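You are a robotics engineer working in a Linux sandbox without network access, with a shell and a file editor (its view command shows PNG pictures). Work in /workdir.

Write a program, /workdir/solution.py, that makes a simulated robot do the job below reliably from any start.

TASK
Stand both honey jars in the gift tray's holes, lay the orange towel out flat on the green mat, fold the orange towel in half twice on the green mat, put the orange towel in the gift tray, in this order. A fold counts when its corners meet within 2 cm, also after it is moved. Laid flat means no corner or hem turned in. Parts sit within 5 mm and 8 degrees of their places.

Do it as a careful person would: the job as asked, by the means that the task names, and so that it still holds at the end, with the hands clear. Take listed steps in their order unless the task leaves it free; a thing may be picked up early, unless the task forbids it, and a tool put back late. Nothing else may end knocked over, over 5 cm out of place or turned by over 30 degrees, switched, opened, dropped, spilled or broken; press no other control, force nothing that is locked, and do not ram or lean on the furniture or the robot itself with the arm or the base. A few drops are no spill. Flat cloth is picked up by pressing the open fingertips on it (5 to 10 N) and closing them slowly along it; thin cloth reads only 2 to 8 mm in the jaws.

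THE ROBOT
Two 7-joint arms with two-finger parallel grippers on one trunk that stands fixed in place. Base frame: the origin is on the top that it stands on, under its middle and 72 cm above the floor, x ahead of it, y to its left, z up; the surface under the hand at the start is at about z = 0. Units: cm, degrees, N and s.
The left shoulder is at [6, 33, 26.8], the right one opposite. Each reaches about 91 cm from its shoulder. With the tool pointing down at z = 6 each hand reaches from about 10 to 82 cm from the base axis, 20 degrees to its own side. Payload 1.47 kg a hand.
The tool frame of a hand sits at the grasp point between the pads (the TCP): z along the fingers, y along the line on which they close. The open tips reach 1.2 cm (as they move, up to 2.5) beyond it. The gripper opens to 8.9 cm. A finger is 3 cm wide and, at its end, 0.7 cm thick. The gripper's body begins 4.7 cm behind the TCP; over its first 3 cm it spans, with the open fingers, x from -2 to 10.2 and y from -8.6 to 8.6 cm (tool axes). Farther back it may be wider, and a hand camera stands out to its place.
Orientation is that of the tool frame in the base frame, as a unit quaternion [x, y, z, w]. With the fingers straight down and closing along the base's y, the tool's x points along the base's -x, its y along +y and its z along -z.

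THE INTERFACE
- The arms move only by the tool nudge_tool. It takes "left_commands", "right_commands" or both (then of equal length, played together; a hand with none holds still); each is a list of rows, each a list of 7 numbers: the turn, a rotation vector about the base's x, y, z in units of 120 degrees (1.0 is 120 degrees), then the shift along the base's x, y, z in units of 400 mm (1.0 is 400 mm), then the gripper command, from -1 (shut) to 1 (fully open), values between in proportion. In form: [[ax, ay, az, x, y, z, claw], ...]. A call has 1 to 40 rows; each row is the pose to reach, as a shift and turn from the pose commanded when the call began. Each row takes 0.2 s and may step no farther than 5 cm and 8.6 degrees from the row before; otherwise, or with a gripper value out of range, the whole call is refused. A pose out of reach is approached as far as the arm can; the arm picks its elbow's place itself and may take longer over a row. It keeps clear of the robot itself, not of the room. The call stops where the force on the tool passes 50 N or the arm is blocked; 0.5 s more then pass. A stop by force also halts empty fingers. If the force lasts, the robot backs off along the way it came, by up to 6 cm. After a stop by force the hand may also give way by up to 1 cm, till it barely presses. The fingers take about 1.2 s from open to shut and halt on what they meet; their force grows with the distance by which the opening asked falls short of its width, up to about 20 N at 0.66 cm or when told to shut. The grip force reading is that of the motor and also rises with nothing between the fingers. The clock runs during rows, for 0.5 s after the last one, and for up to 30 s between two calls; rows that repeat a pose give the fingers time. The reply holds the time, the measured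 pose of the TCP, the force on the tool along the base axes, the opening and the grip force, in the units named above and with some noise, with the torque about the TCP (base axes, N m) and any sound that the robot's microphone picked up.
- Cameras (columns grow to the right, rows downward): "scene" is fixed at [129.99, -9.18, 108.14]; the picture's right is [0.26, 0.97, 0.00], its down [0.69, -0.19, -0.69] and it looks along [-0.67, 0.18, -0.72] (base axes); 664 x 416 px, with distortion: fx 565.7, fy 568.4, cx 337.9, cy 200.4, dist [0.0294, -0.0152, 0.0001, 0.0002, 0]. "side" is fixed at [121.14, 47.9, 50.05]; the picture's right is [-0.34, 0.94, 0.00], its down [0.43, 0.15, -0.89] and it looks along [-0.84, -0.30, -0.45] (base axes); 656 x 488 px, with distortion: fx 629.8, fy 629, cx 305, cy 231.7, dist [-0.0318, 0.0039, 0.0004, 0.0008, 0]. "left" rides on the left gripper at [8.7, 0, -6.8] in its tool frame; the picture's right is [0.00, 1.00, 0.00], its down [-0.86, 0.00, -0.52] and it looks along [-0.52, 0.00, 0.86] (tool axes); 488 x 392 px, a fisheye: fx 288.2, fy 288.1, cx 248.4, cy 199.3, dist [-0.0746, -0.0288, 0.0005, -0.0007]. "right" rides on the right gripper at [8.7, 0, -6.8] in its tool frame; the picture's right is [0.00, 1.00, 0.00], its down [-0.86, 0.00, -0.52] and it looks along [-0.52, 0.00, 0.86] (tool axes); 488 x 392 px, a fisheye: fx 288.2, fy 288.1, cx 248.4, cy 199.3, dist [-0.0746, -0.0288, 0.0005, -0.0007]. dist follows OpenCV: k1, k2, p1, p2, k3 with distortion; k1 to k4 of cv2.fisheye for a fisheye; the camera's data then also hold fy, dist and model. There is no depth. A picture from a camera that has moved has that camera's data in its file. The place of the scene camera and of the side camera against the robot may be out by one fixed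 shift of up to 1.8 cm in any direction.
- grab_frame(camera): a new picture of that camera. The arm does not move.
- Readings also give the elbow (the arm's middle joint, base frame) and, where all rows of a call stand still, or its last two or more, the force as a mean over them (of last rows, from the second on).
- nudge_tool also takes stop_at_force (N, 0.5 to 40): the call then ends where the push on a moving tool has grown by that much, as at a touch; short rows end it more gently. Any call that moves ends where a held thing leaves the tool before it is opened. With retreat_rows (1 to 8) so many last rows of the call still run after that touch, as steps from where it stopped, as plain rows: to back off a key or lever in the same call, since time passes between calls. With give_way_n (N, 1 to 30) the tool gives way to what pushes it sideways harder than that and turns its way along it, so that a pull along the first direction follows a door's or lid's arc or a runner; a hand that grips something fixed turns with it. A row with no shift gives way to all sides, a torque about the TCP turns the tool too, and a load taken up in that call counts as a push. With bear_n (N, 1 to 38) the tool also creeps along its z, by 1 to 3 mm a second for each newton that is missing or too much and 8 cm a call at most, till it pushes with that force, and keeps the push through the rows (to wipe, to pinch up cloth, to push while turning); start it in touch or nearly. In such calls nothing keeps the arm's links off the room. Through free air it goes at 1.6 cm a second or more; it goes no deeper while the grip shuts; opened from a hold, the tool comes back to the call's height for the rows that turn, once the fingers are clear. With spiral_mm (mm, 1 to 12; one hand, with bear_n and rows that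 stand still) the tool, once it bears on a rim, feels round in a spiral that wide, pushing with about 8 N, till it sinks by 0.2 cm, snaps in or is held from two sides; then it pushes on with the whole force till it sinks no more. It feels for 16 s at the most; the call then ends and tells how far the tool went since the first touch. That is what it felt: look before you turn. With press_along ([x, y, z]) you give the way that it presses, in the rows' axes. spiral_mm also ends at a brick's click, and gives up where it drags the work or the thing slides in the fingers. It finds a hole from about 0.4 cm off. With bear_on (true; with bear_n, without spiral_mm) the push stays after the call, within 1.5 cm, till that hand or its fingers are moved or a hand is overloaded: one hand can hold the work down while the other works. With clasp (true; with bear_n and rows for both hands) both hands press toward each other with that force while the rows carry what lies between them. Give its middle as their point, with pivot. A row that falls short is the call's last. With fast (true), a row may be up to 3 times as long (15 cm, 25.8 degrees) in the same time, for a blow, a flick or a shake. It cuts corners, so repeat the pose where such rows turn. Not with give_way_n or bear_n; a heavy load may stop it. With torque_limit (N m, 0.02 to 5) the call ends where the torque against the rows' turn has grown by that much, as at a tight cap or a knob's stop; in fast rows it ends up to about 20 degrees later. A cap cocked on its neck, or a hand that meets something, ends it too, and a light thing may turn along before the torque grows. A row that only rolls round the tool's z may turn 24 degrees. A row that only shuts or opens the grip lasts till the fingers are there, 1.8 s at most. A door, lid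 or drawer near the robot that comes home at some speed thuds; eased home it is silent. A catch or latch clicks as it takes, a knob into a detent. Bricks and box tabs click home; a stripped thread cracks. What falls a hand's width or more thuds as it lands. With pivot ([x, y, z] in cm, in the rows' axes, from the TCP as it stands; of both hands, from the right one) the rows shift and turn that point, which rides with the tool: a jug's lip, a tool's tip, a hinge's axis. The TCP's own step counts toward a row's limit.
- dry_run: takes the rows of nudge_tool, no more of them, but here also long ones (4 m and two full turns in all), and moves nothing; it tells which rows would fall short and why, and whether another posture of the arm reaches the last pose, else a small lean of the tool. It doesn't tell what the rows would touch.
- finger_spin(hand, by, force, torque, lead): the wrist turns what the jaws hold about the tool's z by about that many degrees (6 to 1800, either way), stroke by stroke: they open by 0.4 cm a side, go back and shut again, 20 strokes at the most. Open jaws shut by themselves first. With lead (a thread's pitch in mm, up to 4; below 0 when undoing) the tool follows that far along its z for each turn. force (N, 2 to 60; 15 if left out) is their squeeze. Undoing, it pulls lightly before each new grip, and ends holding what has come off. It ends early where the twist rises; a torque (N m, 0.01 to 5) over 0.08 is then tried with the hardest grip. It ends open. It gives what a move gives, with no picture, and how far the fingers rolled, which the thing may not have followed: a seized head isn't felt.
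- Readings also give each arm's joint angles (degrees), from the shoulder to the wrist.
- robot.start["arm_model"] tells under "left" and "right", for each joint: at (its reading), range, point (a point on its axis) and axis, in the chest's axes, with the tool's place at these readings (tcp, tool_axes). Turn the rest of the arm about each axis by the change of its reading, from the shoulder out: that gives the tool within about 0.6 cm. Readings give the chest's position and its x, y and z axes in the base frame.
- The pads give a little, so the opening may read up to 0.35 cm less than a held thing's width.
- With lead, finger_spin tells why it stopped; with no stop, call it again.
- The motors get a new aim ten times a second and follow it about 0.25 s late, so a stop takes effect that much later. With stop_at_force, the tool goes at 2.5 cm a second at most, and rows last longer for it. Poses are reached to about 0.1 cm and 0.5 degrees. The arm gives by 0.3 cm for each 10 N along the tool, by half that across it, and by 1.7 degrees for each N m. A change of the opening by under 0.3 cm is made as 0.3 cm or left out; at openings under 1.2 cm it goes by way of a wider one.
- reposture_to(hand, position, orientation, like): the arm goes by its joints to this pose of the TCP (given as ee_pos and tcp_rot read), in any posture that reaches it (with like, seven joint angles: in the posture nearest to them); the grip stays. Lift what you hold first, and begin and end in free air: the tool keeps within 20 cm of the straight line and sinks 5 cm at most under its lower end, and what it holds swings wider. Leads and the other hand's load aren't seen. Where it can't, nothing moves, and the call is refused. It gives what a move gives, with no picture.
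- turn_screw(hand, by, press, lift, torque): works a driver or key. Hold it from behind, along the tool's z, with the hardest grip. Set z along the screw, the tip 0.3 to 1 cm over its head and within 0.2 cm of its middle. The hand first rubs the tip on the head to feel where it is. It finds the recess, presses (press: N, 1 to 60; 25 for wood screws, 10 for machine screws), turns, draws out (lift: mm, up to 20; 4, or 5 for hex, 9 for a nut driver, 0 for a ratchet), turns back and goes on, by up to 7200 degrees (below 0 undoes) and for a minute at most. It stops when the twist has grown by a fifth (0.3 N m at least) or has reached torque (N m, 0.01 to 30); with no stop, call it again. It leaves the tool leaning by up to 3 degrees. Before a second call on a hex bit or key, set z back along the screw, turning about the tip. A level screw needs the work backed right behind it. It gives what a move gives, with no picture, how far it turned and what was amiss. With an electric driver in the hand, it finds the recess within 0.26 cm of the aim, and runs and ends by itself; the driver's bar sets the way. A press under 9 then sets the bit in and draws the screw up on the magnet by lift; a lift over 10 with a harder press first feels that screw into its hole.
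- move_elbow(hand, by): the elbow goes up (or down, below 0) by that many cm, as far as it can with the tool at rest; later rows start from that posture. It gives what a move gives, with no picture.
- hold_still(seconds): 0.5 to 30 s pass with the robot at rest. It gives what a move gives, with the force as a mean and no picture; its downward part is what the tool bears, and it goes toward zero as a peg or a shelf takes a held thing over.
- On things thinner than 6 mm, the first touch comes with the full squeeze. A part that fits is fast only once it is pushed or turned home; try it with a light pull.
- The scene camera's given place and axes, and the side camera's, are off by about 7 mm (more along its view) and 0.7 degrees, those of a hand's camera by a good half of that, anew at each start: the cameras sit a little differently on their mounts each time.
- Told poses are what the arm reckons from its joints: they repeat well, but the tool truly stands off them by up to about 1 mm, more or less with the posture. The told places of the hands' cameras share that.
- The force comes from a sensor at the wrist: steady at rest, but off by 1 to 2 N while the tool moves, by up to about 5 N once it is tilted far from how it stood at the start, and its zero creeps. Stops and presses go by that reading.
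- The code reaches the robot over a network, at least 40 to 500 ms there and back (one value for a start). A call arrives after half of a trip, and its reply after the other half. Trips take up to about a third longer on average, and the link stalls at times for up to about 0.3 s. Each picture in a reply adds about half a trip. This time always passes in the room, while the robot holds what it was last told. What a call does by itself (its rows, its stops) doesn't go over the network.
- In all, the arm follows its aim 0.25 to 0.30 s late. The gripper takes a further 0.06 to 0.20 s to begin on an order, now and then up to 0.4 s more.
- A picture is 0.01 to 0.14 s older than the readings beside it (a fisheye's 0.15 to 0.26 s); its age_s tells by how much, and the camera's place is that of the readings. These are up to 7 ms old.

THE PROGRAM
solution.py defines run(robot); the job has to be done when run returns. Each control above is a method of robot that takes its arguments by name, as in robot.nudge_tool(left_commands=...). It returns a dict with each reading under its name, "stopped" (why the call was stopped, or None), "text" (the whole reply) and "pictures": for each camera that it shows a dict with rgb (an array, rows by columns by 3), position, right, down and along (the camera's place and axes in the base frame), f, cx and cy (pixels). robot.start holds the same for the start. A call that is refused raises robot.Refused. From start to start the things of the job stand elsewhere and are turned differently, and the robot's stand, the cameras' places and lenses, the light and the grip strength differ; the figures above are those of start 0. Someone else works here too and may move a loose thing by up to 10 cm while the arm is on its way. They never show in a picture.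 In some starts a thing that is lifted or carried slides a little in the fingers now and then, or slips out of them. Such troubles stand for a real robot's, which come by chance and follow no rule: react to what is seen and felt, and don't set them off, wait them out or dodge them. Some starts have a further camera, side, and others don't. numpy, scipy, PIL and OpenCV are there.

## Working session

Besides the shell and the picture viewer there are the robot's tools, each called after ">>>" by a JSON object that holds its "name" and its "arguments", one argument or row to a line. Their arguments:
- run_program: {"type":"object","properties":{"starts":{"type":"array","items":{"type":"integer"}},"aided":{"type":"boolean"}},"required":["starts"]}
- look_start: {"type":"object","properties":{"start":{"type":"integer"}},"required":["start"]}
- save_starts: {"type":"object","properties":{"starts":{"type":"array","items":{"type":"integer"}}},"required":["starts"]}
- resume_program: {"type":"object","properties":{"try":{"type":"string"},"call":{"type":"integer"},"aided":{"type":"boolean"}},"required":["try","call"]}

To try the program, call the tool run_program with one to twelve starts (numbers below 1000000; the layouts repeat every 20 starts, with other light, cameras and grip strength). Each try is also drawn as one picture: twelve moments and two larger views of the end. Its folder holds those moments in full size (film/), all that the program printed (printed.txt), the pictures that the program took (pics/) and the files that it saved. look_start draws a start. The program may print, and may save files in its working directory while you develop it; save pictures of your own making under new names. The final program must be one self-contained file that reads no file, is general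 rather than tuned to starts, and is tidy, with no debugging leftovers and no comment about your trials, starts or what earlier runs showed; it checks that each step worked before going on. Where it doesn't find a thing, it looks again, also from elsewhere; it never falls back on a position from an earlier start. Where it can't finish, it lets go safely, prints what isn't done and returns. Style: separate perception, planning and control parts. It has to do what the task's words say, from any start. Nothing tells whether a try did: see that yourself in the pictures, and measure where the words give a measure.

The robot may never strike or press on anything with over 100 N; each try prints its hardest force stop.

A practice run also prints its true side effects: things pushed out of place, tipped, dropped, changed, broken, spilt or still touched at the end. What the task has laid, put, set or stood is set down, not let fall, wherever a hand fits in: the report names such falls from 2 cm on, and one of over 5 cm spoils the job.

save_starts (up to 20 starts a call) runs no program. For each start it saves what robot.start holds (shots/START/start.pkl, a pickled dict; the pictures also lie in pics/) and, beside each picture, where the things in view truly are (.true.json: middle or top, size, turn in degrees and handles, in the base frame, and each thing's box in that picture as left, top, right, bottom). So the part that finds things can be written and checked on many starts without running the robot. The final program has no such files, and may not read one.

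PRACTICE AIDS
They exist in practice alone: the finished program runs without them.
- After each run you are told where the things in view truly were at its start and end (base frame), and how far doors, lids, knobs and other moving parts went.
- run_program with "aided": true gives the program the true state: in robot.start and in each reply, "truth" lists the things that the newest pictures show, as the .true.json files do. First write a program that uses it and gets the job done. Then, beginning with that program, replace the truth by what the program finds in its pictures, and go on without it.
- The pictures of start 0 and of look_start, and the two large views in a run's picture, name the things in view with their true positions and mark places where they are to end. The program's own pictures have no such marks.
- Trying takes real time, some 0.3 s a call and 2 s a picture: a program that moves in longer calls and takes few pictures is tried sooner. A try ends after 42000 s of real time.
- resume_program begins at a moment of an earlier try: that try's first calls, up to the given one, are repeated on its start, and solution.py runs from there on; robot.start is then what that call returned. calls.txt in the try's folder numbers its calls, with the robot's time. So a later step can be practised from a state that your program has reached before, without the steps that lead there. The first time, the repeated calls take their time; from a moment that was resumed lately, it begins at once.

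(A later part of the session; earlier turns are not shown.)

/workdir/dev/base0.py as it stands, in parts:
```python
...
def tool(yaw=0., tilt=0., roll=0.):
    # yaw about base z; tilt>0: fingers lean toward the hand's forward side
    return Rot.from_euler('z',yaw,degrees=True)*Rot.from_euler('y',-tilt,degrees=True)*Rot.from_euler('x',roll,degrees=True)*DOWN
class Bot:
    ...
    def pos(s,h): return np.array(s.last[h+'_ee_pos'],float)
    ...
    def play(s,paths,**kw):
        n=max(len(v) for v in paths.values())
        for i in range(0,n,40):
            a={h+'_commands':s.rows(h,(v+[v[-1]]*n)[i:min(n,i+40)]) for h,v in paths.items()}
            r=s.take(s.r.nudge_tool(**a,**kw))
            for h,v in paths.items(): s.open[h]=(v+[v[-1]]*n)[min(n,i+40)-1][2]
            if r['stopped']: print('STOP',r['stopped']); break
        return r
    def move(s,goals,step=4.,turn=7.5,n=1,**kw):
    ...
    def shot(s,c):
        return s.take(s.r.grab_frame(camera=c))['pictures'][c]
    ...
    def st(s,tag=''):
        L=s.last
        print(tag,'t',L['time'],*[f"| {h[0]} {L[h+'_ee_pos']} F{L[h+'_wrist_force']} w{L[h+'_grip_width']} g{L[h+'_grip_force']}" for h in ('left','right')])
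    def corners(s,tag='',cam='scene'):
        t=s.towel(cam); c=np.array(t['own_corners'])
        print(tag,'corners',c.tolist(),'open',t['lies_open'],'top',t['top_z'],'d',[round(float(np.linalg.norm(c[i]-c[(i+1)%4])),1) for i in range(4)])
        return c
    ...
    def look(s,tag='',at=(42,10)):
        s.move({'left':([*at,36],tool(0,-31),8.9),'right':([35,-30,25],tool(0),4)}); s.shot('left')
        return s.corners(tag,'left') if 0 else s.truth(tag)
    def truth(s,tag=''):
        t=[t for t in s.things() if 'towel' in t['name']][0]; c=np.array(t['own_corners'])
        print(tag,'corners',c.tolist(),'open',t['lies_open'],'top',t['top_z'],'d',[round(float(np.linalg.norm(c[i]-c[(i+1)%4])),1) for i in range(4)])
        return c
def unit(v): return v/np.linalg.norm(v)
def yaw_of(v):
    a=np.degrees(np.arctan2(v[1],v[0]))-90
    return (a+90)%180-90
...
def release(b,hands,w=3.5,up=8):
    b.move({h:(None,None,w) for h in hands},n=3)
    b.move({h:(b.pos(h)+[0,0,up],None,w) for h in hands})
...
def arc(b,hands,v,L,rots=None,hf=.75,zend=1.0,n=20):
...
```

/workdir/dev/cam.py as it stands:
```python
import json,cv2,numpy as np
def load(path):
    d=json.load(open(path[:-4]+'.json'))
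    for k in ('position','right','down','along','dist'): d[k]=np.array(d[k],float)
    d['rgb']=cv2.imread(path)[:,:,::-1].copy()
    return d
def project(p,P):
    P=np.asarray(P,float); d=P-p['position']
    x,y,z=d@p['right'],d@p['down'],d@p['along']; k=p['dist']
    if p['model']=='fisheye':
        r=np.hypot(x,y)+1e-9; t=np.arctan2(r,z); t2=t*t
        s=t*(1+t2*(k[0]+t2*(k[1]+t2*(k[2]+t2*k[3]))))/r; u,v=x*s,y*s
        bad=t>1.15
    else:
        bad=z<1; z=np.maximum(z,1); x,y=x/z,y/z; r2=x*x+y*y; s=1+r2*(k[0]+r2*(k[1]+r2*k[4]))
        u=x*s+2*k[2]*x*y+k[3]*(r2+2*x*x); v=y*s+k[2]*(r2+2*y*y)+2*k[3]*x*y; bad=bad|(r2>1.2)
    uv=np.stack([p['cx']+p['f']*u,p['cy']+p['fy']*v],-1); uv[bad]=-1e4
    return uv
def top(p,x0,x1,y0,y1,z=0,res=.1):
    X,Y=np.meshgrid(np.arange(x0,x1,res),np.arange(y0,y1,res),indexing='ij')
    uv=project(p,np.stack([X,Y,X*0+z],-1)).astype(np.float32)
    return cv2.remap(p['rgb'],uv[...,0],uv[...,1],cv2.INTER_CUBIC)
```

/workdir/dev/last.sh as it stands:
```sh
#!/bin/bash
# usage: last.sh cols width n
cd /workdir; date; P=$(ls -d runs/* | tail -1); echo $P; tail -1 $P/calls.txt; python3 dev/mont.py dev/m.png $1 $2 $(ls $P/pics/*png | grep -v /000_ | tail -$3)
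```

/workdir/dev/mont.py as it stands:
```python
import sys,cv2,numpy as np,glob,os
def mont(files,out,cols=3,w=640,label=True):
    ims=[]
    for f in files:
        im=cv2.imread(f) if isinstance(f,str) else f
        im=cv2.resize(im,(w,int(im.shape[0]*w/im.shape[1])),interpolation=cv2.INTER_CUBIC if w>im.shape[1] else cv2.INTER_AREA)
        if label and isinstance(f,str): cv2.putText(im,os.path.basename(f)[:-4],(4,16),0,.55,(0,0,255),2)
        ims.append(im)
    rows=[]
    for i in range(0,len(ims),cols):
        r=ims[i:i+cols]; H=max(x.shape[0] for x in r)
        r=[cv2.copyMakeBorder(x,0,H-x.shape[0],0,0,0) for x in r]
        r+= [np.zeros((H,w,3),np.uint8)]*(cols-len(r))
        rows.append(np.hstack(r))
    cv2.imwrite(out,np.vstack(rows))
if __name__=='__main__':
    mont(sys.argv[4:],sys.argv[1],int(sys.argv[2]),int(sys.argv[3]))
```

View /workdir/dev/m.png

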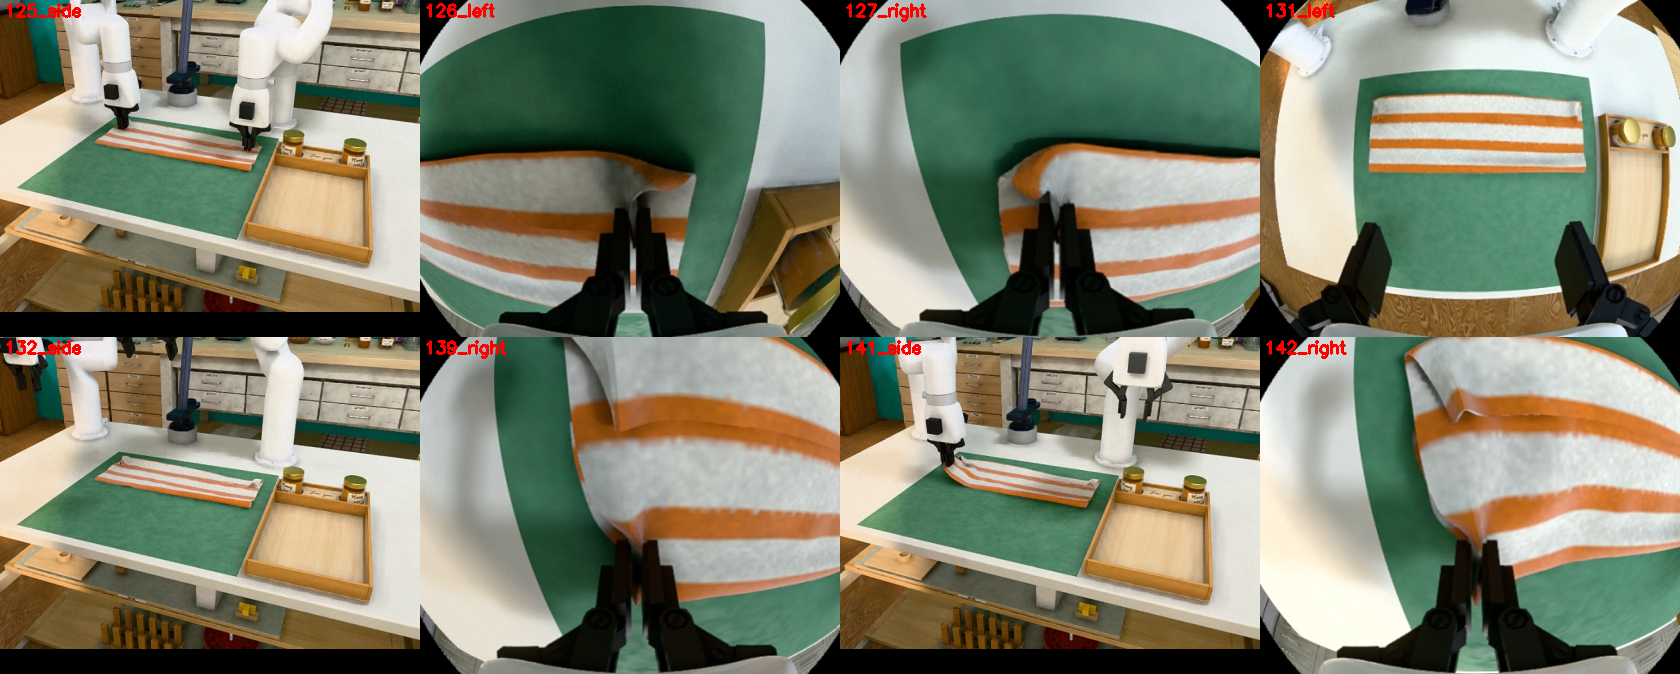

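```bash
cd /workdir && cat >> dev/base0.py <<'E'
def pinch5(b,goals,F=6,z=2.9,**kw):
    """goals: hand -> (xy, rot, shift, w)"""
    b.move({h:([*g[0],z+4],g[1],g[3]) for h,g in goals.items()})
    b.move({h:([*g[0],z],g[1],g[3]) for h,g in goals.items()},step=2)
    t0=b.last['time']
    P={h:b.pos(h) for h in goals}
    b.play({h:[(P[h]+np.r_[np.array(g[2])*t,0],g[1],g[3]+(1.4-g[3])*t) for t in np.linspace(0,1,5)] for h,g in goals.items()},bear_n=F,**kw)
    b.move({h:(None,None,0) for h in goals}); b.st('pinched %.1f'%(b.last['time']-t0))
E
cat > dev/e10.py <<'E'
def run(robot):
    b=Bot(robot)
    c=b.truth()[:,:2]; H=('left','right')
    u=unit(c[1]-c[2]); v=np.array([-u[1],u[0]]); y=yaw_of(u)
    pinch5(b,{'left':(c[1]-u*1.0+v*0.2,tool(y+90),(0,0),3),'right':(c[2]+u*1.0+v*0.8,tool(y-90),(0,0),4)})
    b.shot('left'); b.shot('right')
    L=np.linalg.norm(c[1]-c[0])-2.0
    arc(b,H,v,L); b.st('folded'); b.shot('left'); b.shot('right'); b.truth('f')
    b.move({h:(None,None,3) for h in H},n=3); b.shot('left'); b.shot('right'); b.truth('opened')
    b.move({h:(b.pos(h)+np.r_[v*4,0],None,3) for h in H},step=1);b.shot('left'); b.shot('right'); b.truth('wiped')
    release(b,H)
    c=b.look('fold1')[:,:2]
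E
cat dev/base0.py dev/e10.py > solution.py
```

```text
(no output)
```

>>> {"name": "resume_program", "arguments": {
  "try": "runs/008_start0",
  "call": 88,
  "aided": true
}}

```text
start 0: the program ran to its end; ended at 203 s after 19 calls; force stops 0; side effects: none; picture: runs/012_start0/film.png
truly, at the start (base frame, cm): little honey jar middle [42.1, 20.3, 3.8], turned 66.0 degrees; little honey jar middle [42.7, 30.6, 3.8], turned 115.0 degrees; orange towel middle [49.5, -22.0, 2.1], its own corners [[38.7, -31.2, 0.6], [40.2, -22.8, 0.1], [61.4, -16.7, 0.7], [45.2, -26.2, 5.6]], 20% lying open; green mat top [40.0, 10.5, 0.0], turned 90.0 degrees; gift tray top [47.5, 48.0, 0.5], turned 90.0 degrees; gift tray middle [44.0, 48.0, 1.8], turned 90.0 degrees
truly, at the end (base frame, cm): little honey jar middle [30.1, 41.0, 4.3], turned 65.0 degrees; little honey jar middle [30.1, 55.0, 4.3], turned 116.0 degrees; orange towel middle [43.4, 10.0, 0.2], its own corners [[28.6, 32.1, 0.4], [60.0, 30.5, 0.1], [58.3, -11.7, 0.8], [27.9, -10.8, 0.9]], 98% lying open; green mat top [40.0, 10.5, 0.0], turned 90.0 degrees; gift tray top [47.5, 48.0, 0.5], turned 90.0 degrees
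 corners [[27.7, 32.2, 0.3], [58.4, 30.6, 0.1], [57.6, -10.0, 0.1], [27.0, -10.6, 0.9]] open 0.96 top 1.7 d [30.7, 40.6, 30.6, 42.8]
pinched 9.2 t 185.9 | l [58.2, 29.48, 2.57] F[-0.5, -0.2, 4.6] w0.0 g16.0 | r [56.91, -8.82, 2.66] F[0.4, 1.0, 4.0] w0.48 g3.6
STOP stopped in row 3 (left hand): the held thing left the tool; the commanded pose is now the measured one
folded t 188.2 | l [57.13, 29.54, 6.13] F[-0.2, -0.2, 0.2] w0.0 g16.0 | r [55.77, -8.97, 6.21] F[-0.1, 0.0, -0.2] w0.2 g20.2
f corners [[28.6, 32.1, 0.4], [60.0, 30.5, 0.1], [55.8, -11.0, 4.7], [27.9, -10.8, 0.9]] open 0.96 top 4.7 d [31.4, 42.0, 28.2, 42.9]
opened corners [[28.6, 32.1, 0.4], [60.0, 30.5, 0.1], [58.3, -11.7, 0.8], [27.9, -10.8, 0.9]] open 0.98 top 1.2 d [31.4, 42.2, 30.4, 42.9]
wiped corners [[28.6, 32.1, 0.4], [60.0, 30.5, 0.1], [58.3, -11.7, 0.8], [27.9, -10.8, 0.9]] open 0.98 top 1.2 d [31.4, 42.2, 30.4, 42.9]
fold1 corners [[28.6, 32.1, 0.4], [60.0, 30.5, 0.1], [58.3, -11.7, 0.8], [27.9, -10.8, 0.9]] open 0.98 top 1.2 d [31.4, 42.2, 30.4, 42.9]
```

```bash
/workdir/dev/last.sh 4 400 9
```

```text
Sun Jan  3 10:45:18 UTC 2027
runs/012_start0
107 202.2 s grab_frame
```

View /workdir/dev/m.png

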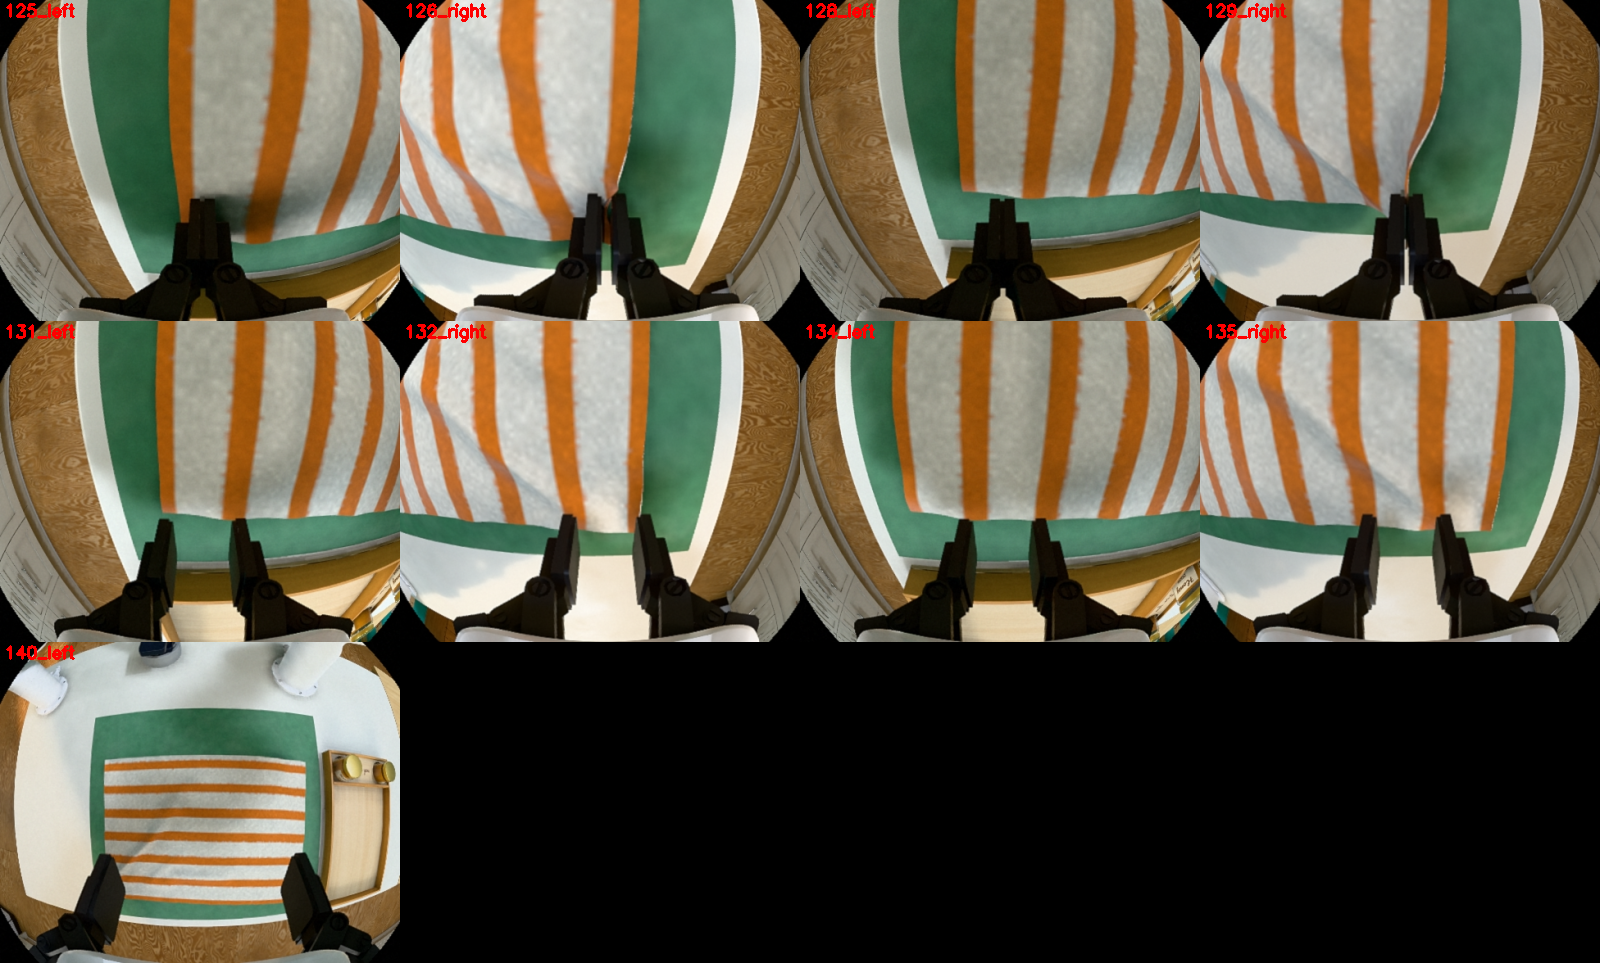

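```bash
cd /workdir && cat > dev/e11.py <<'E'
def run(robot):
    b=Bot(robot)
    c=b.truth()[:,:2]; H=('left','right')
    ml,mr=(c[0]+c[1])/2,(c[2]+c[3])/2
    u=unit(ml-mr); y=yaw_of(u)
    pinch5(b,{'left':(ml-u*1.2,tool(y+90),(0,0),4),'right':(mr+u*1.2,tool(y-90),(0,0),4)})
    d=np.linalg.norm(b.pos('left')-b.pos('right'))+.3
    def both(x,z,step=3,**kw): b.move({'left':([x,10+d/2,z],tool(90),0),'right':([x,10-d/2,z],tool(-90),0)},step=step,**kw); b.st()
    both(43,20); b.corners('up','side')
    both(50,19); both(30,3.3,2)
    release(b,H)
    c=b.look('fold1')[:,:2]; b.shot('side')
    m=(c[0]+c[1]+c[2]+c[3])/4-[7.6,0]
    b.move({'left':([35,40,25],tool(0),4)})
    pinch5(b,{'right':(m,tool(0),(0,0),5)},z=3.1); b.shot('right')
    b.move({'right':([*m,27],None,0)},step=3); b.st(); b.corners('lift','side')
    b.move({'right':([m[0],m[1]+10,24.5],None,0)},step=3)
    b.move({'right':([m[0],m[1]-16,3.6],None,0)},step=2); b.corners('down','side')
    release(b,['right'])
    c=b.look('fold2')[:,:2]; b.shot('side')
E
cat dev/base0.py dev/e11.py > solution.py
```

```text
(no output)
```

>>> {"name": "resume_program", "arguments": {
  "try": "runs/008_start0",
  "call": 88,
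  "aided": true
}}

```text
start 0: the program ran to its end; ended at 242 s after 29 calls; force stops 0; side effects: none; picture: runs/013_start0/film.png
truly, at the start (base frame, cm): little honey jar middle [42.1, 20.3, 3.8], turned 66.0 degrees; little honey jar middle [42.7, 30.6, 3.8], turned 115.0 degrees; orange towel middle [49.5, -22.0, 2.1], its own corners [[38.7, -31.2, 0.6], [40.2, -22.8, 0.1], [61.4, -16.7, 0.7], [45.2, -26.2, 5.6]], 20% lying open; green mat top [40.0, 10.5, 0.0], turned 90.0 degrees; gift tray top [47.5, 48.0, 0.5], turned 90.0 degrees; gift tray middle [44.0, 48.0, 1.8], turned 90.0 degrees
truly, at the end (base frame, cm): little honey jar middle [30.1, 41.0, 4.3], turned 65.0 degrees; little honey jar middle [30.1, 55.0, 4.3], turned 116.0 degrees; orange towel middle [35.3, 6.3, 1.4], its own corners [[32.6, 19.0, 0.1], [41.6, 14.7, 0.4], [43.3, 13.9, 1.6], [33.5, 7.0, 0.1]], 25% lying open; green mat top [40.0, 10.5, 0.0], turned 90.0 degrees; gift tray top [47.5, 48.0, 0.5], turned 90.0 degrees
 corners [[27.7, 32.2, 0.3], [58.4, 30.6, 0.1], [57.6, -10.0, 0.1], [27.0, -10.6, 0.9]] open 0.96 top 1.7 d [30.7, 40.6, 30.6, 42.8]
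pinched 13.5 t 190.3 | l [43.18, 30.17, 2.69] F[0.8, -0.4, 4.4] w0.33 g2.4 | r [42.44, -9.01, 2.62] F[0.0, 0.1, 4.7] w0.33 g2.9
 t 192.4 | l [42.87, 29.78, 19.8] F[0.2, -0.2, -0.3] w0.29 g3.9 | r [42.84, -9.83, 19.69] F[-0.2, -0.1, -0.4] w0.33 g1.7
up corners [[40.9, 31.5, 3.2], [42.1, 31.2, 3.0], [42.5, -11.7, 2.8], [41.3, -11.5, 3.2]] open 0.1 top 18.8 d [1.3, 42.9, 1.3, 43.0]
 t 194.6 | l [50.01, 29.74, 19.02] F[0.1, 0.0, -0.1] w0.29 g4.0 | r [49.96, -9.8, 19.01] F[-0.2, 0.2, -0.4] w0.33 g2.4
 t 198.0 | l [29.99, 29.81, 3.33] F[0.5, -0.1, 0.3] w0.33 g3.4 | r [30.02, -9.7, 3.31] F[0.0, -0.3, 0.3] w0.33 g2.2
fold1 corners [[43.7, 31.9, 0.1], [43.7, 31.7, 0.3], [44.3, -11.6, 0.1], [42.4, -9.9, 0.1]] open 0.5 top 1.6 d [0.3, 43.3, 2.5, 41.8]
pinched 9.3 t 223.8 | l [37.78, 27.84, 29.42] F[0.2, 0.0, -0.1] w5.61 g0.0 | r [36.03, 10.52, 2.66] F[0.0, -1.5, 5.1] w0.29 g3.9
 t 227.0 | l [37.78, 27.83, 29.42] F[0.3, -0.1, -0.2] w5.61 g0.1 | r [35.79, 10.48, 26.67] F[-0.1, 0.0, -0.5] w0.24 g3.6
lift corners [[32.8, 17.4, 0.1], [39.9, 11.8, 3.2], [42.7, 8.9, 3.6], [33.3, 6.4, 0.1]] open 0.1 top 25.6 d [9.6, 4.1, 10.3, 11.0]
down corners [[32.6, 19.0, 0.1], [41.6, 14.6, 0.4], [43.3, 13.8, 1.6], [33.5, 7.0, 0.1]] open 0.25 top 5.0 d [10.0, 2.2, 12.0, 12.0]
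fold2 corners [[32.6, 19.0, 0.1], [41.6, 14.7, 0.4], [43.3, 13.9, 1.6], [33.5, 7.0, 0.1]] open 0.25 top 5.0 d [10.0, 2.2, 12.1, 12.0]
```

```bash
/workdir/dev/last.sh 4 420 8
```

```text
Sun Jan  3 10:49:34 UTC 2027
runs/013_start0
117 241.7 s grab_frame
```

View /workdir/dev/m.png

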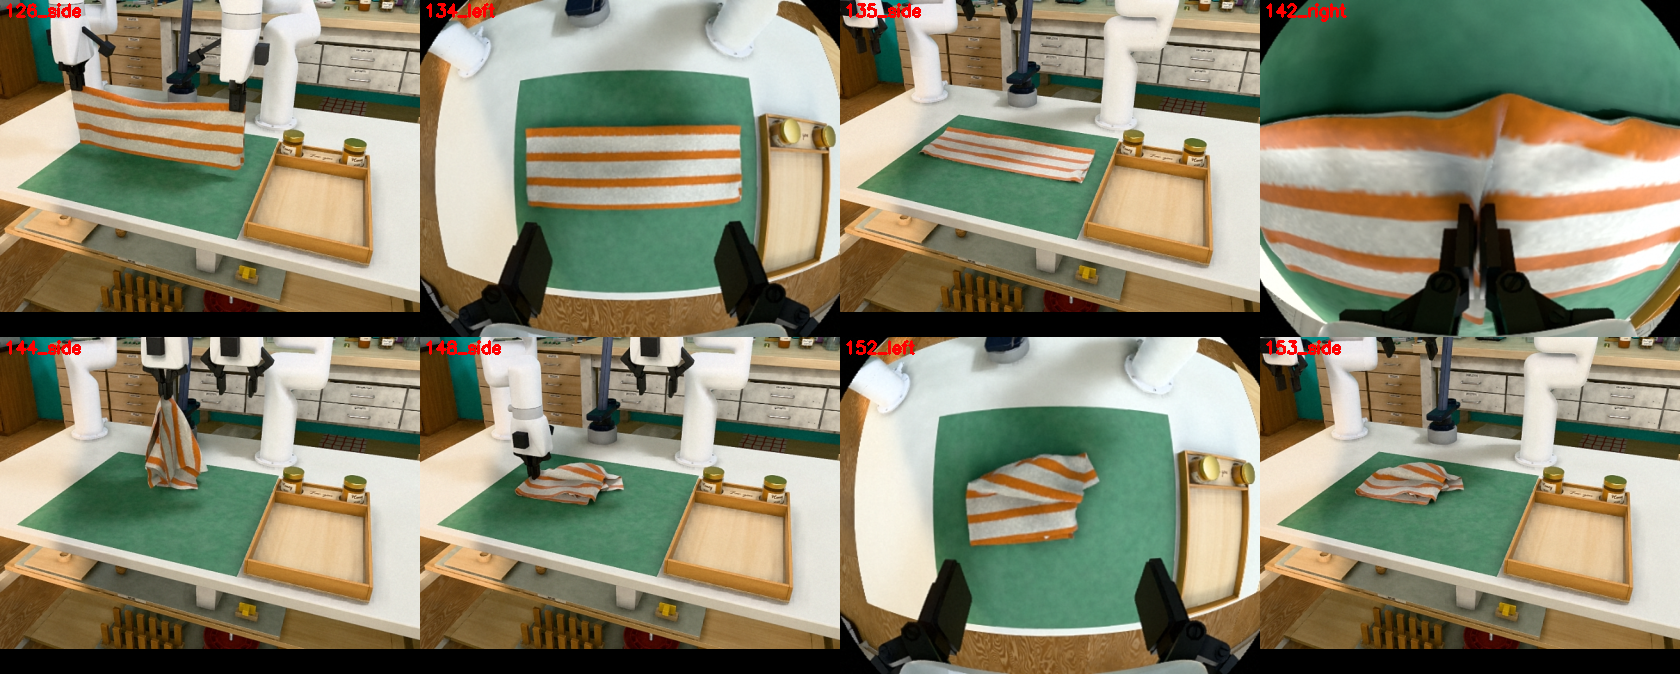

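```bash
cd /workdir
cat >> dev/base0.py <<'E'
def pinch6(b,goals,z=2.5,mode=0,rate=.5):
    """position-controlled. goals: hand -> (xy, rot, shift, w)"""
    b.move({h:([*g[0],z+4],g[1],g[3]) for h,g in goals.items()})
    b.play({h:[([*g[0],zz],g[1],g[3]) for zz in (z+2,z+.8,z+.3,z,z,z)] for h,g in goals.items()}); b.st(' pressed')
    t0=b.last['time']
    P={h:b.pos(h) for h in goals}
    n=int(max(g[3] for g in goals.values())/rate)
    b.play({h:[(P[h]+np.r_[np.array(g[2])*t,0],g[1],g[3]*(1-t)) for t in list(np.linspace(0,1,n+1)[1:])+[1]] for h,g in goals.items()})
    b.st('pinched %.1f'%(b.last['time']-t0))
    if mode==1:
        b.move({h:(None,None,1.0) for h in goals}); b.st(' re1'); b.move({h:(None,None,0) for h in goals}); b.st(' re2')
E
cat > dev/e12.py <<'E'
def run(robot):
    b=Bot(robot)
    c=b.truth()[:,:2]; H=('left','right')
    mn,mf=(c[0]+c[3])/2,(c[2]+c[1])/2
    u=unit(mf-mn)
    pinch6(b,{'left':(mn+u*1.2,tool(0),(0,0),4),'right':(mf-u*1.2,tool(0),(0,0),4)},mode=1)
    xl,xr=b.pos('left')[0]-.2,b.pos('right')[0]+.2
    def both(y,z,step=3,**kw): b.move({'left':([xl,y,z],tool(0),0),'right':([xr,y,z],tool(0),0)},step=step,**kw); b.st()
    both(10,26); b.corners('up','side')
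    both(-8,25); both(22,3.3,2.5)
    release(b,H)
    c=b.look('fold1')[:,:2]; b.shot('side'); b.st()
    xm=(c[0,0]+c[1,0]+c[2,0]+c[3,0])/4; yo=c[:,1].mean()
    b.move({'left':([xm,30,15],tool(0),4)})
    pinch6(b,{'left':((xm,yo+21.3-.8),tool(0),(0,-.5),4),'right':((xm,yo+.8),tool(0),(0,.5),4)},z=2.55); b.shot('left'); b.shot('right')
    yl,yr=b.pos('left')[1],b.pos('right')[1]
    def both(x,z,step=3,**kw): b.move({'left':([x,yl,z],tool(0),0),'right':([x,yr,z],tool(0),0)},step=step,**kw); b.st()
    both(xm,21); b.corners('up','side')
    both(55,20); both(31,3.6,2)
    release(b,H)
    c=b.look('fold2')[:,:2]; b.shot('side')
E
cat dev/base0.py dev/e12.py > solution.py
```

```text
(no output)
```

>>> {"name": "resume_program", "arguments": {
  "try": "runs/008_start0",
  "call": 88,
  "aided": true
}}

```text
start 0: the program ran to its end; ended at 248 s after 29 calls; force stops 0; side effects: none; picture: runs/014_start0/film.png
truly, at the start (base frame, cm): little honey jar middle [42.1, 20.3, 3.8], turned 66.0 degrees; little honey jar middle [42.7, 30.6, 3.8], turned 115.0 degrees; orange towel middle [49.5, -22.0, 2.1], its own corners [[38.7, -31.2, 0.6], [40.2, -22.8, 0.1], [61.4, -16.7, 0.7], [45.2, -26.2, 5.6]], 20% lying open; green mat top [40.0, 10.5, 0.0], turned 90.0 degrees; gift tray top [47.5, 48.0, 0.5], turned 90.0 degrees; gift tray middle [44.0, 48.0, 1.8], turned 90.0 degrees
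truly, at the end (base frame, cm): little honey jar middle [30.1, 41.0, 4.3], turned 65.0 degrees; little honey jar middle [30.1, 55.0, 4.3], turned 116.0 degrees; orange towel middle [40.0, 18.6, 1.0], its own corners [[40.4, 18.8, 0.1], [54.5, 19.3, 0.1], [55.0, 18.9, 0.1], [39.6, 17.7, 0.1]], 27% lying open; green mat top [40.0, 10.5, 0.0], turned 90.0 degrees; gift tray top [47.5, 48.0, 0.5], turned 90.0 degrees
 corners [[27.7, 32.2, 0.3], [58.4, 30.6, 0.1], [57.6, -10.0, 0.1], [27.0, -10.6, 0.9]] open 0.96 top 1.7 d [30.7, 40.6, 30.6, 42.8]
 pressed t 177.6 | l [28.63, 10.8, 2.63] F[-0.7, 0.3, 4.0] w4.05 g0.5 | r [56.9, 10.32, 2.58] F[0.3, -0.1, 1.4] w4.07 g0.1
pinched 9.0 t 186.6 | l [28.67, 10.71, 2.68] F[0.8, 1.1, 6.8] w0.35 g2.6 | r [56.92, 10.28, 2.63] F[-0.5, -0.9, 3.5] w0.4 g2.5
 re1 t 188.9 | l [28.69, 10.72, 2.73] F[0.1, 0.2, 1.5] w0.92 g0.1 | r [56.84, 10.31, 2.66] F[0.1, 0.0, 2.8] w0.97 g0.1
 re2 t 194.8 | l [28.69, 10.74, 2.73] F[0.2, 0.2, 0.2] w0.29 g8.9 | r [56.86, 10.35, 2.62] F[-0.4, -0.2, 3.3] w0.29 g7.4
 t 197.4 | l [28.4, 10.08, 25.78] F[0.4, 0.1, -0.2] w0.29 g9.6 | r [57.03, 9.97, 25.88] F[-0.3, 0.0, -0.5] w0.29 g6.9
up corners [[26.8, 11.5, 3.1], [57.9, 10.1, 3.3], [58.4, 10.1, 3.5], [27.9, 8.2, 3.0]] open 0.07 top 24.9 d [31.1, 0.5, 30.6, 3.5]
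 t 200.3 | l [28.52, -8.04, 24.95] F[0.3, 0.0, -0.5] w0.29 g9.0 | r [57.11, -8.05, 25.0] F[0.0, 0.2, -0.3] w0.29 g7.7
 t 204.8 | l [28.39, 20.02, 4.78] F[0.2, 0.0, 0.2] w0.29 g9.3 | r [57.04, 18.47, 5.92] F[-0.2, 0.0, -0.1] w0.29 g7.4
fold1 corners [[26.1, 1.0, 0.1], [57.7, -0.3, 0.4], [57.8, -0.8, 0.4], [26.6, 0.4, 0.9]] open 0.51 top 1.4 d [31.6, 0.5, 31.2, 1.1]
 t 213.6 | l [42.02, 10.02, 36.02] F[0.2, 0.1, -0.1] w8.89 g0.0 | r [34.98, -30.1, 24.82] F[-0.1, 0.2, -0.2] w4.05 g0.1
 pressed t 222.7 | l [42.01, 20.51, 2.59] F[-0.5, 0.4, 3.7] w4.05 g0.1 | r [42.08, 0.87, 2.63] F[0.1, 0.0, 0.9] w4.07 g0.9
pinched 6.2 t 228.9 | l [42.13, 20.08, 2.66] F[0.0, 1.8, 6.7] w0.24 g20.5 | r [42.08, 1.34, 2.68] F[-0.3, -0.7, 3.6] w0.0 g16.1
 t 232.2 | l [41.91, 20.03, 20.81] F[0.4, -0.1, -0.3] w0.2 g20.0 | r [41.98, 1.38, 20.94] F[-0.2, 0.2, -0.1] w0.0 g16.7
up corners [[30.1, 18.1, 0.1], [55.6, 19.5, 0.1], [55.9, 19.2, 0.1], [30.1, 17.3, 0.9]] open 0.21 top 19.6 d [25.5, 0.4, 25.9, 1.1]
 t 235.3 | l [54.95, 20.11, 19.98] F[0.2, 0.1, -0.2] w0.2 g19.1 | r [55.05, 1.41, 19.97] F[-0.1, 0.2, 0.0] w0.0 g16.5
 t 240.0 | l [31.11, 20.1, 3.58] F[-0.1, -0.2, 1.9] w0.2 g19.9 | r [31.03, 1.29, 3.61] F[0.0, 0.1, 0.0] w0.0 g16.4
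fold2 corners [[40.4, 18.8, 0.1], [54.5, 19.3, 0.1], [55.0, 18.9, 0.1], [39.6, 17.7, 0.1]] open 0.27 top 3.5 d [14.1, 0.6, 15.4, 1.4]
```

```bash
/workdir/dev/last.sh 4 420 8
```

```text
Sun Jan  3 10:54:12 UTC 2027
runs/014_start0
117 248.1 s grab_frame
```

View /workdir/dev/m.png

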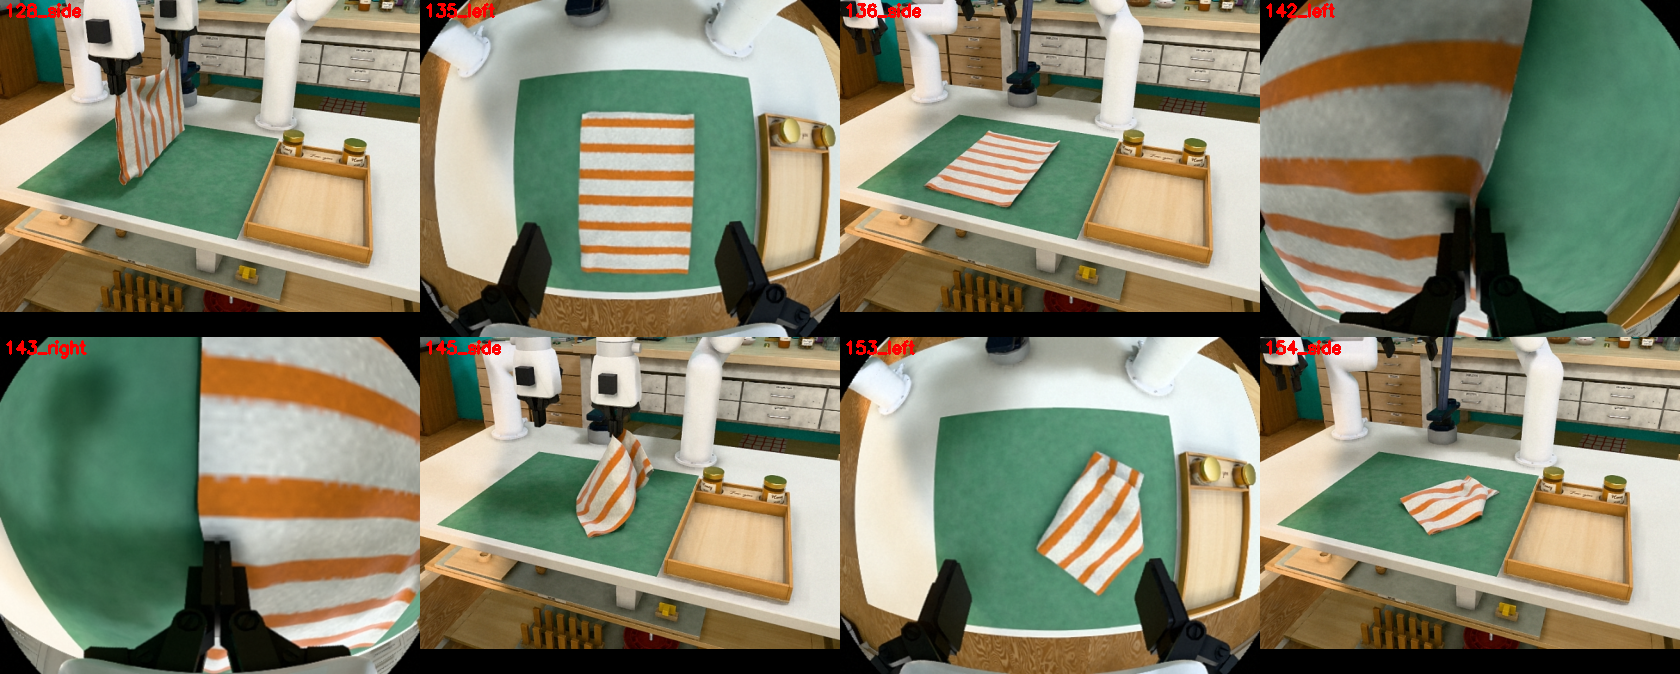

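```bash
cd /workdir && sed -n 89,104p runs/014_start0/calls.txt | tr '\n' ';'; cat >> dev/base0.py <<'E'
def scoop(b,h,edge,inward,w=4,depth=2.8,roll=0,F=8,yaw=None,share=.5,n=4):
    """inner finger 'depth' inside the edge; roll lowers the outer finger; share: part of the closing made by the outer finger"""
    inward=unit(np.array(inward,float)); y=yaw_of(inward) if yaw is None else yaw
    ax=np.cross([0,0,-1.],np.r_[inward,0])
    R=Rot.from_rotvec(ax*np.radians(roll))*tool(y)
    tip=np.r_[np.array(edge)+inward*(depth-w/2),0]; p=tip-R.apply([0,0,2.5])
    lift=.45+w/2*np.sin(np.radians(roll))
    b.move({h:(p+[0,0,4],R,w)}); b.move({h:(p+[0,0,lift],R,w)},step=2)
    t0=b.last['time']; P=b.pos(h)
    ws=list(np.linspace(w,1.2,n))+[0]
    b.play({h:[(P+np.r_[inward*(share-.5)*(w-x),0],R,x) for x in ws]},bear_n=F)
    b.move({h:(None,None,0)})
    L=b.last; print('   scoop %.1fs'%(L['time']-t0),L[h+'_ee_pos'],L[h+'_wrist_force'],L[h+'_grip_width'],L[h+'_grip_force'])
E
cat > dev/e13.py <<'E'
def run(robot):
    b=Bot(robot)
    b.move({'left':([35,42,25],tool(0),4)})
    V=[dict(roll=0,F=10),dict(roll=3),dict(roll=6),dict(roll=3,share=1),dict(roll=6,share=1),dict(roll=10,share=1),
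       dict(roll=3,w=5,depth=3.8,share=1),dict(roll=6,w=5,depth=3.8),dict(roll=3,w=4.5,depth=2.3,share=1)]
    for i,v in enumerate(V):
        c=b.truth()[:,:2]
        a,e=(c[0]+c[3])/2,(c[1]+c[2])/2; t=(.5,.27,.73)[i%3]
        u=unit(e-a); print(v)
        scoop(b,'right',a+(e-a)*t,[-u[1],u[0]],**v)
        P=b.pos('right')
        b.move({'right':(P+[0,1,5],None,0)},step=2); print('   lifted',b.last['right_grip_width'],b.last['right_grip_force']); b.shot('right')
        b.move({'right':(P+[0,-1.5,.6],None,0)},step=2)
        b.move({'right':(None,None,4)}); b.move({'right':(b.pos('right')+[0,0,5],None,4)})
E
cat dev/base0.py dev/e13.py > solution.py
```

```text
89 175.5 s nudge_tool;90 177.6 s nudge_tool;91 186.6 s nudge_tool;92 188.9 s nudge_tool;93 194.8 s nudge_tool;94 197.4 s nudge_tool;95 197.7 s grab_frame;96 200.3 s nudge_tool;97 204.8 s nudge_tool;98 207.8 s nudge_tool;99 209.0 s nudge_tool;100 213.6 s nudge_tool;101 213.9 s grab_frame;102 214.4 s grab_frame;103 217.2 s nudge_tool;104 220.6 s nudge_tool;
```

```bash
cd /workdir && ls runs && tail -5 solution.py
```

```text
002_start0
003_start0
004_start0
005_start0
006_start0
007_start0
008_start0
009_start0
010_start0
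011_start0
012_start0
013_start0
014_start0
        scoop(b,'right',a+(e-a)*t,[-u[1],u[0]],**v)
        P=b.pos('right')
        b.move({'right':(P+[0,1,5],None,0)},step=2); print('   lifted',b.last['right_grip_width'],b.last['right_grip_force']); b.shot('right')
        b.move({'right':(P+[0,-1.5,.6],None,0)},step=2)
        b.move({'right':(None,None,4)}); b.move({'right':(b.pos('right')+[0,0,5],None,4)})
```

>>> {"name": "resume_program", "arguments": {
  "try": "runs/014_start0",
  "call": 102,
  "aided": true
}}

```text
start 0: the program ran to its end; ended at 352 s after 82 calls; force stops 0; side effects: none; picture: runs/015_start0/film.png
truly, at the start (base frame, cm): little honey jar middle [42.1, 20.3, 3.8], turned 66.0 degrees; little honey jar middle [42.7, 30.6, 3.8], turned 115.0 degrees; orange towel middle [49.5, -22.0, 2.1], its own corners [[38.7, -31.2, 0.6], [40.2, -22.8, 0.1], [61.4, -16.7, 0.7], [45.2, -26.2, 5.6]], 20% lying open; green mat top [40.0, 10.5, 0.0], turned 90.0 degrees; gift tray top [47.5, 48.0, 0.5], turned 90.0 degrees; gift tray middle [44.0, 48.0, 1.8], turned 90.0 degrees
truly, at the end (base frame, cm): little honey jar middle [30.1, 41.0, 4.3], turned 65.0 degrees; little honey jar middle [30.1, 55.0, 4.3], turned 116.0 degrees; orange towel middle [42.4, 3.5, 0.4], its own corners [[25.7, -3.0, 0.1], [56.3, -3.6, 0.8], [55.3, -8.8, 0.1], [32.6, -11.1, 0.9]], 51% lying open; green mat top [40.0, 10.5, 0.0], turned 90.0 degrees; gift tray top [47.5, 48.0, 0.5], turned 90.0 degrees; gift tray middle [44.1, 48.0, 1.8], turned 90.0 degrees; feed hole cork middle [36.5, -6.0, -30.0], turned 90.0 degrees
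 corners [[26.1, 1.0, 0.1], [57.7, -0.3, 0.4], [57.8, -0.8, 0.4], [26.6, 0.4, 0.9]] open 0.51 top 1.4 d [31.6, 0.5, 31.2, 1.1]
{'roll': 0, 'F': 10}
   scoop 8.8s [42.15, 1.12, 2.64] [0.2, 2.0, 9.1] 0.29 8.0
   lifted 0.29 8.2
 corners [[26.2, -0.4, 0.1], [57.6, -1.7, 0.5], [57.8, -3.2, 0.1], [27.0, -2.2, 0.8]] open 0.49 top 1.8 d [31.4, 1.6, 30.8, 2.1]
{'roll': 3}
   scoop 9.4s [35.19, -0.72, 2.63] [-0.4, -0.3, 7.7] 0.33 6.2
   lifted 0.29 5.6
 corners [[26.3, -1.3, 0.1], [57.7, -1.7, 0.1], [58.0, -4.2, 0.1], [27.1, -4.8, 0.6]] open 0.53 top 1.7 d [31.4, 2.5, 30.9, 3.6]
{'roll': 6}
   scoop 9.4s [49.61, -2.06, 2.79] [-0.9, 1.4, 8.3] 0.33 9.6
   lifted 0.2 7.0
 corners [[26.2, -1.3, 0.1], [56.9, -2.4, 0.4], [53.8, -6.0, 0.1], [28.7, -6.6, 0.8]] open 0.5 top 3.3 d [30.7, 4.8, 25.1, 5.9]
{'roll': 3, 'share': 1}
   scoop 3.0s [41.54, -1.36, 2.66] [-0.3, -1.6, 6.2] 0.2 3.5
   lifted 0.2 3.5
 corners [[26.2, -1.3, 0.1], [57.0, -2.3, 0.4], [53.7, -6.3, 0.1], [30.5, -8.1, 0.9]] open 0.51 top 3.1 d [30.8, 5.2, 23.3, 8.1]
{'roll': 6, 'share': 1}
   scoop 2.9s [35.62, -1.98, 2.62] [-0.2, -0.4, 3.4] 0.0 16.6
   lifted 0.0 16.5
 corners [[25.9, -0.9, 0.1], [57.0, -2.3, 0.5], [53.7, -6.3, 0.1], [29.6, -5.0, 0.9]] open 0.49 top 3.1 d [31.1, 5.2, 24.1, 5.6]
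{'roll': 10, 'share': 1}
   scoop 3.0s [48.06, -1.38, 2.7] [-0.3, -0.9, 4.6] 0.35 5.1
   lifted 0.33 4.5
 corners [[25.9, -0.9, 0.1], [57.0, -2.3, 0.4], [54.0, -6.9, 0.1], [30.5, -7.5, 0.9]] open 0.51 top 2.6 d [31.1, 5.5, 23.5, 8.1]
{'roll': 3, 'w': 5, 'depth': 3.8, 'share': 1}
   scoop 3.8s [42.03, -0.44, 2.71] [-0.4, 1.0, 7.1] 0.35 20.2
   lifted 0.33 19.3
 corners [[25.9, -2.3, 0.1], [55.5, -3.9, 0.3], [53.9, -8.4, 0.1], [31.6, -8.3, 0.9]] open 0.49 top 2.9 d [29.6, 4.8, 22.3, 8.3]
{'roll': 6, 'w': 5, 'depth': 3.8}
   scoop 5.6s [35.89, -4.24, 2.73] [-1.2, -0.5, 8.2] 0.55 13.5
   lifted 0.24 7.4
 corners [[25.7, -3.0, 0.1], [56.1, -3.9, 0.4], [55.5, -8.7, 0.1], [32.5, -10.9, 0.9]] open 0.5 top 3.2 d [30.4, 4.8, 23.1, 10.5]
{'roll': 3, 'w': 4.5, 'depth': 2.3, 'share': 1}
   scoop 2.9s [48.63, -4.24, 3.07] [-1.3, -2.0, 8.2] 0.48 19.9
   lifted 0.2 19.9
```

```bash
/workdir/dev/last.sh 5 320 9
```

```text
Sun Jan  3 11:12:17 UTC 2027
runs/015_start0
184 351.5 s nudge_tool
```

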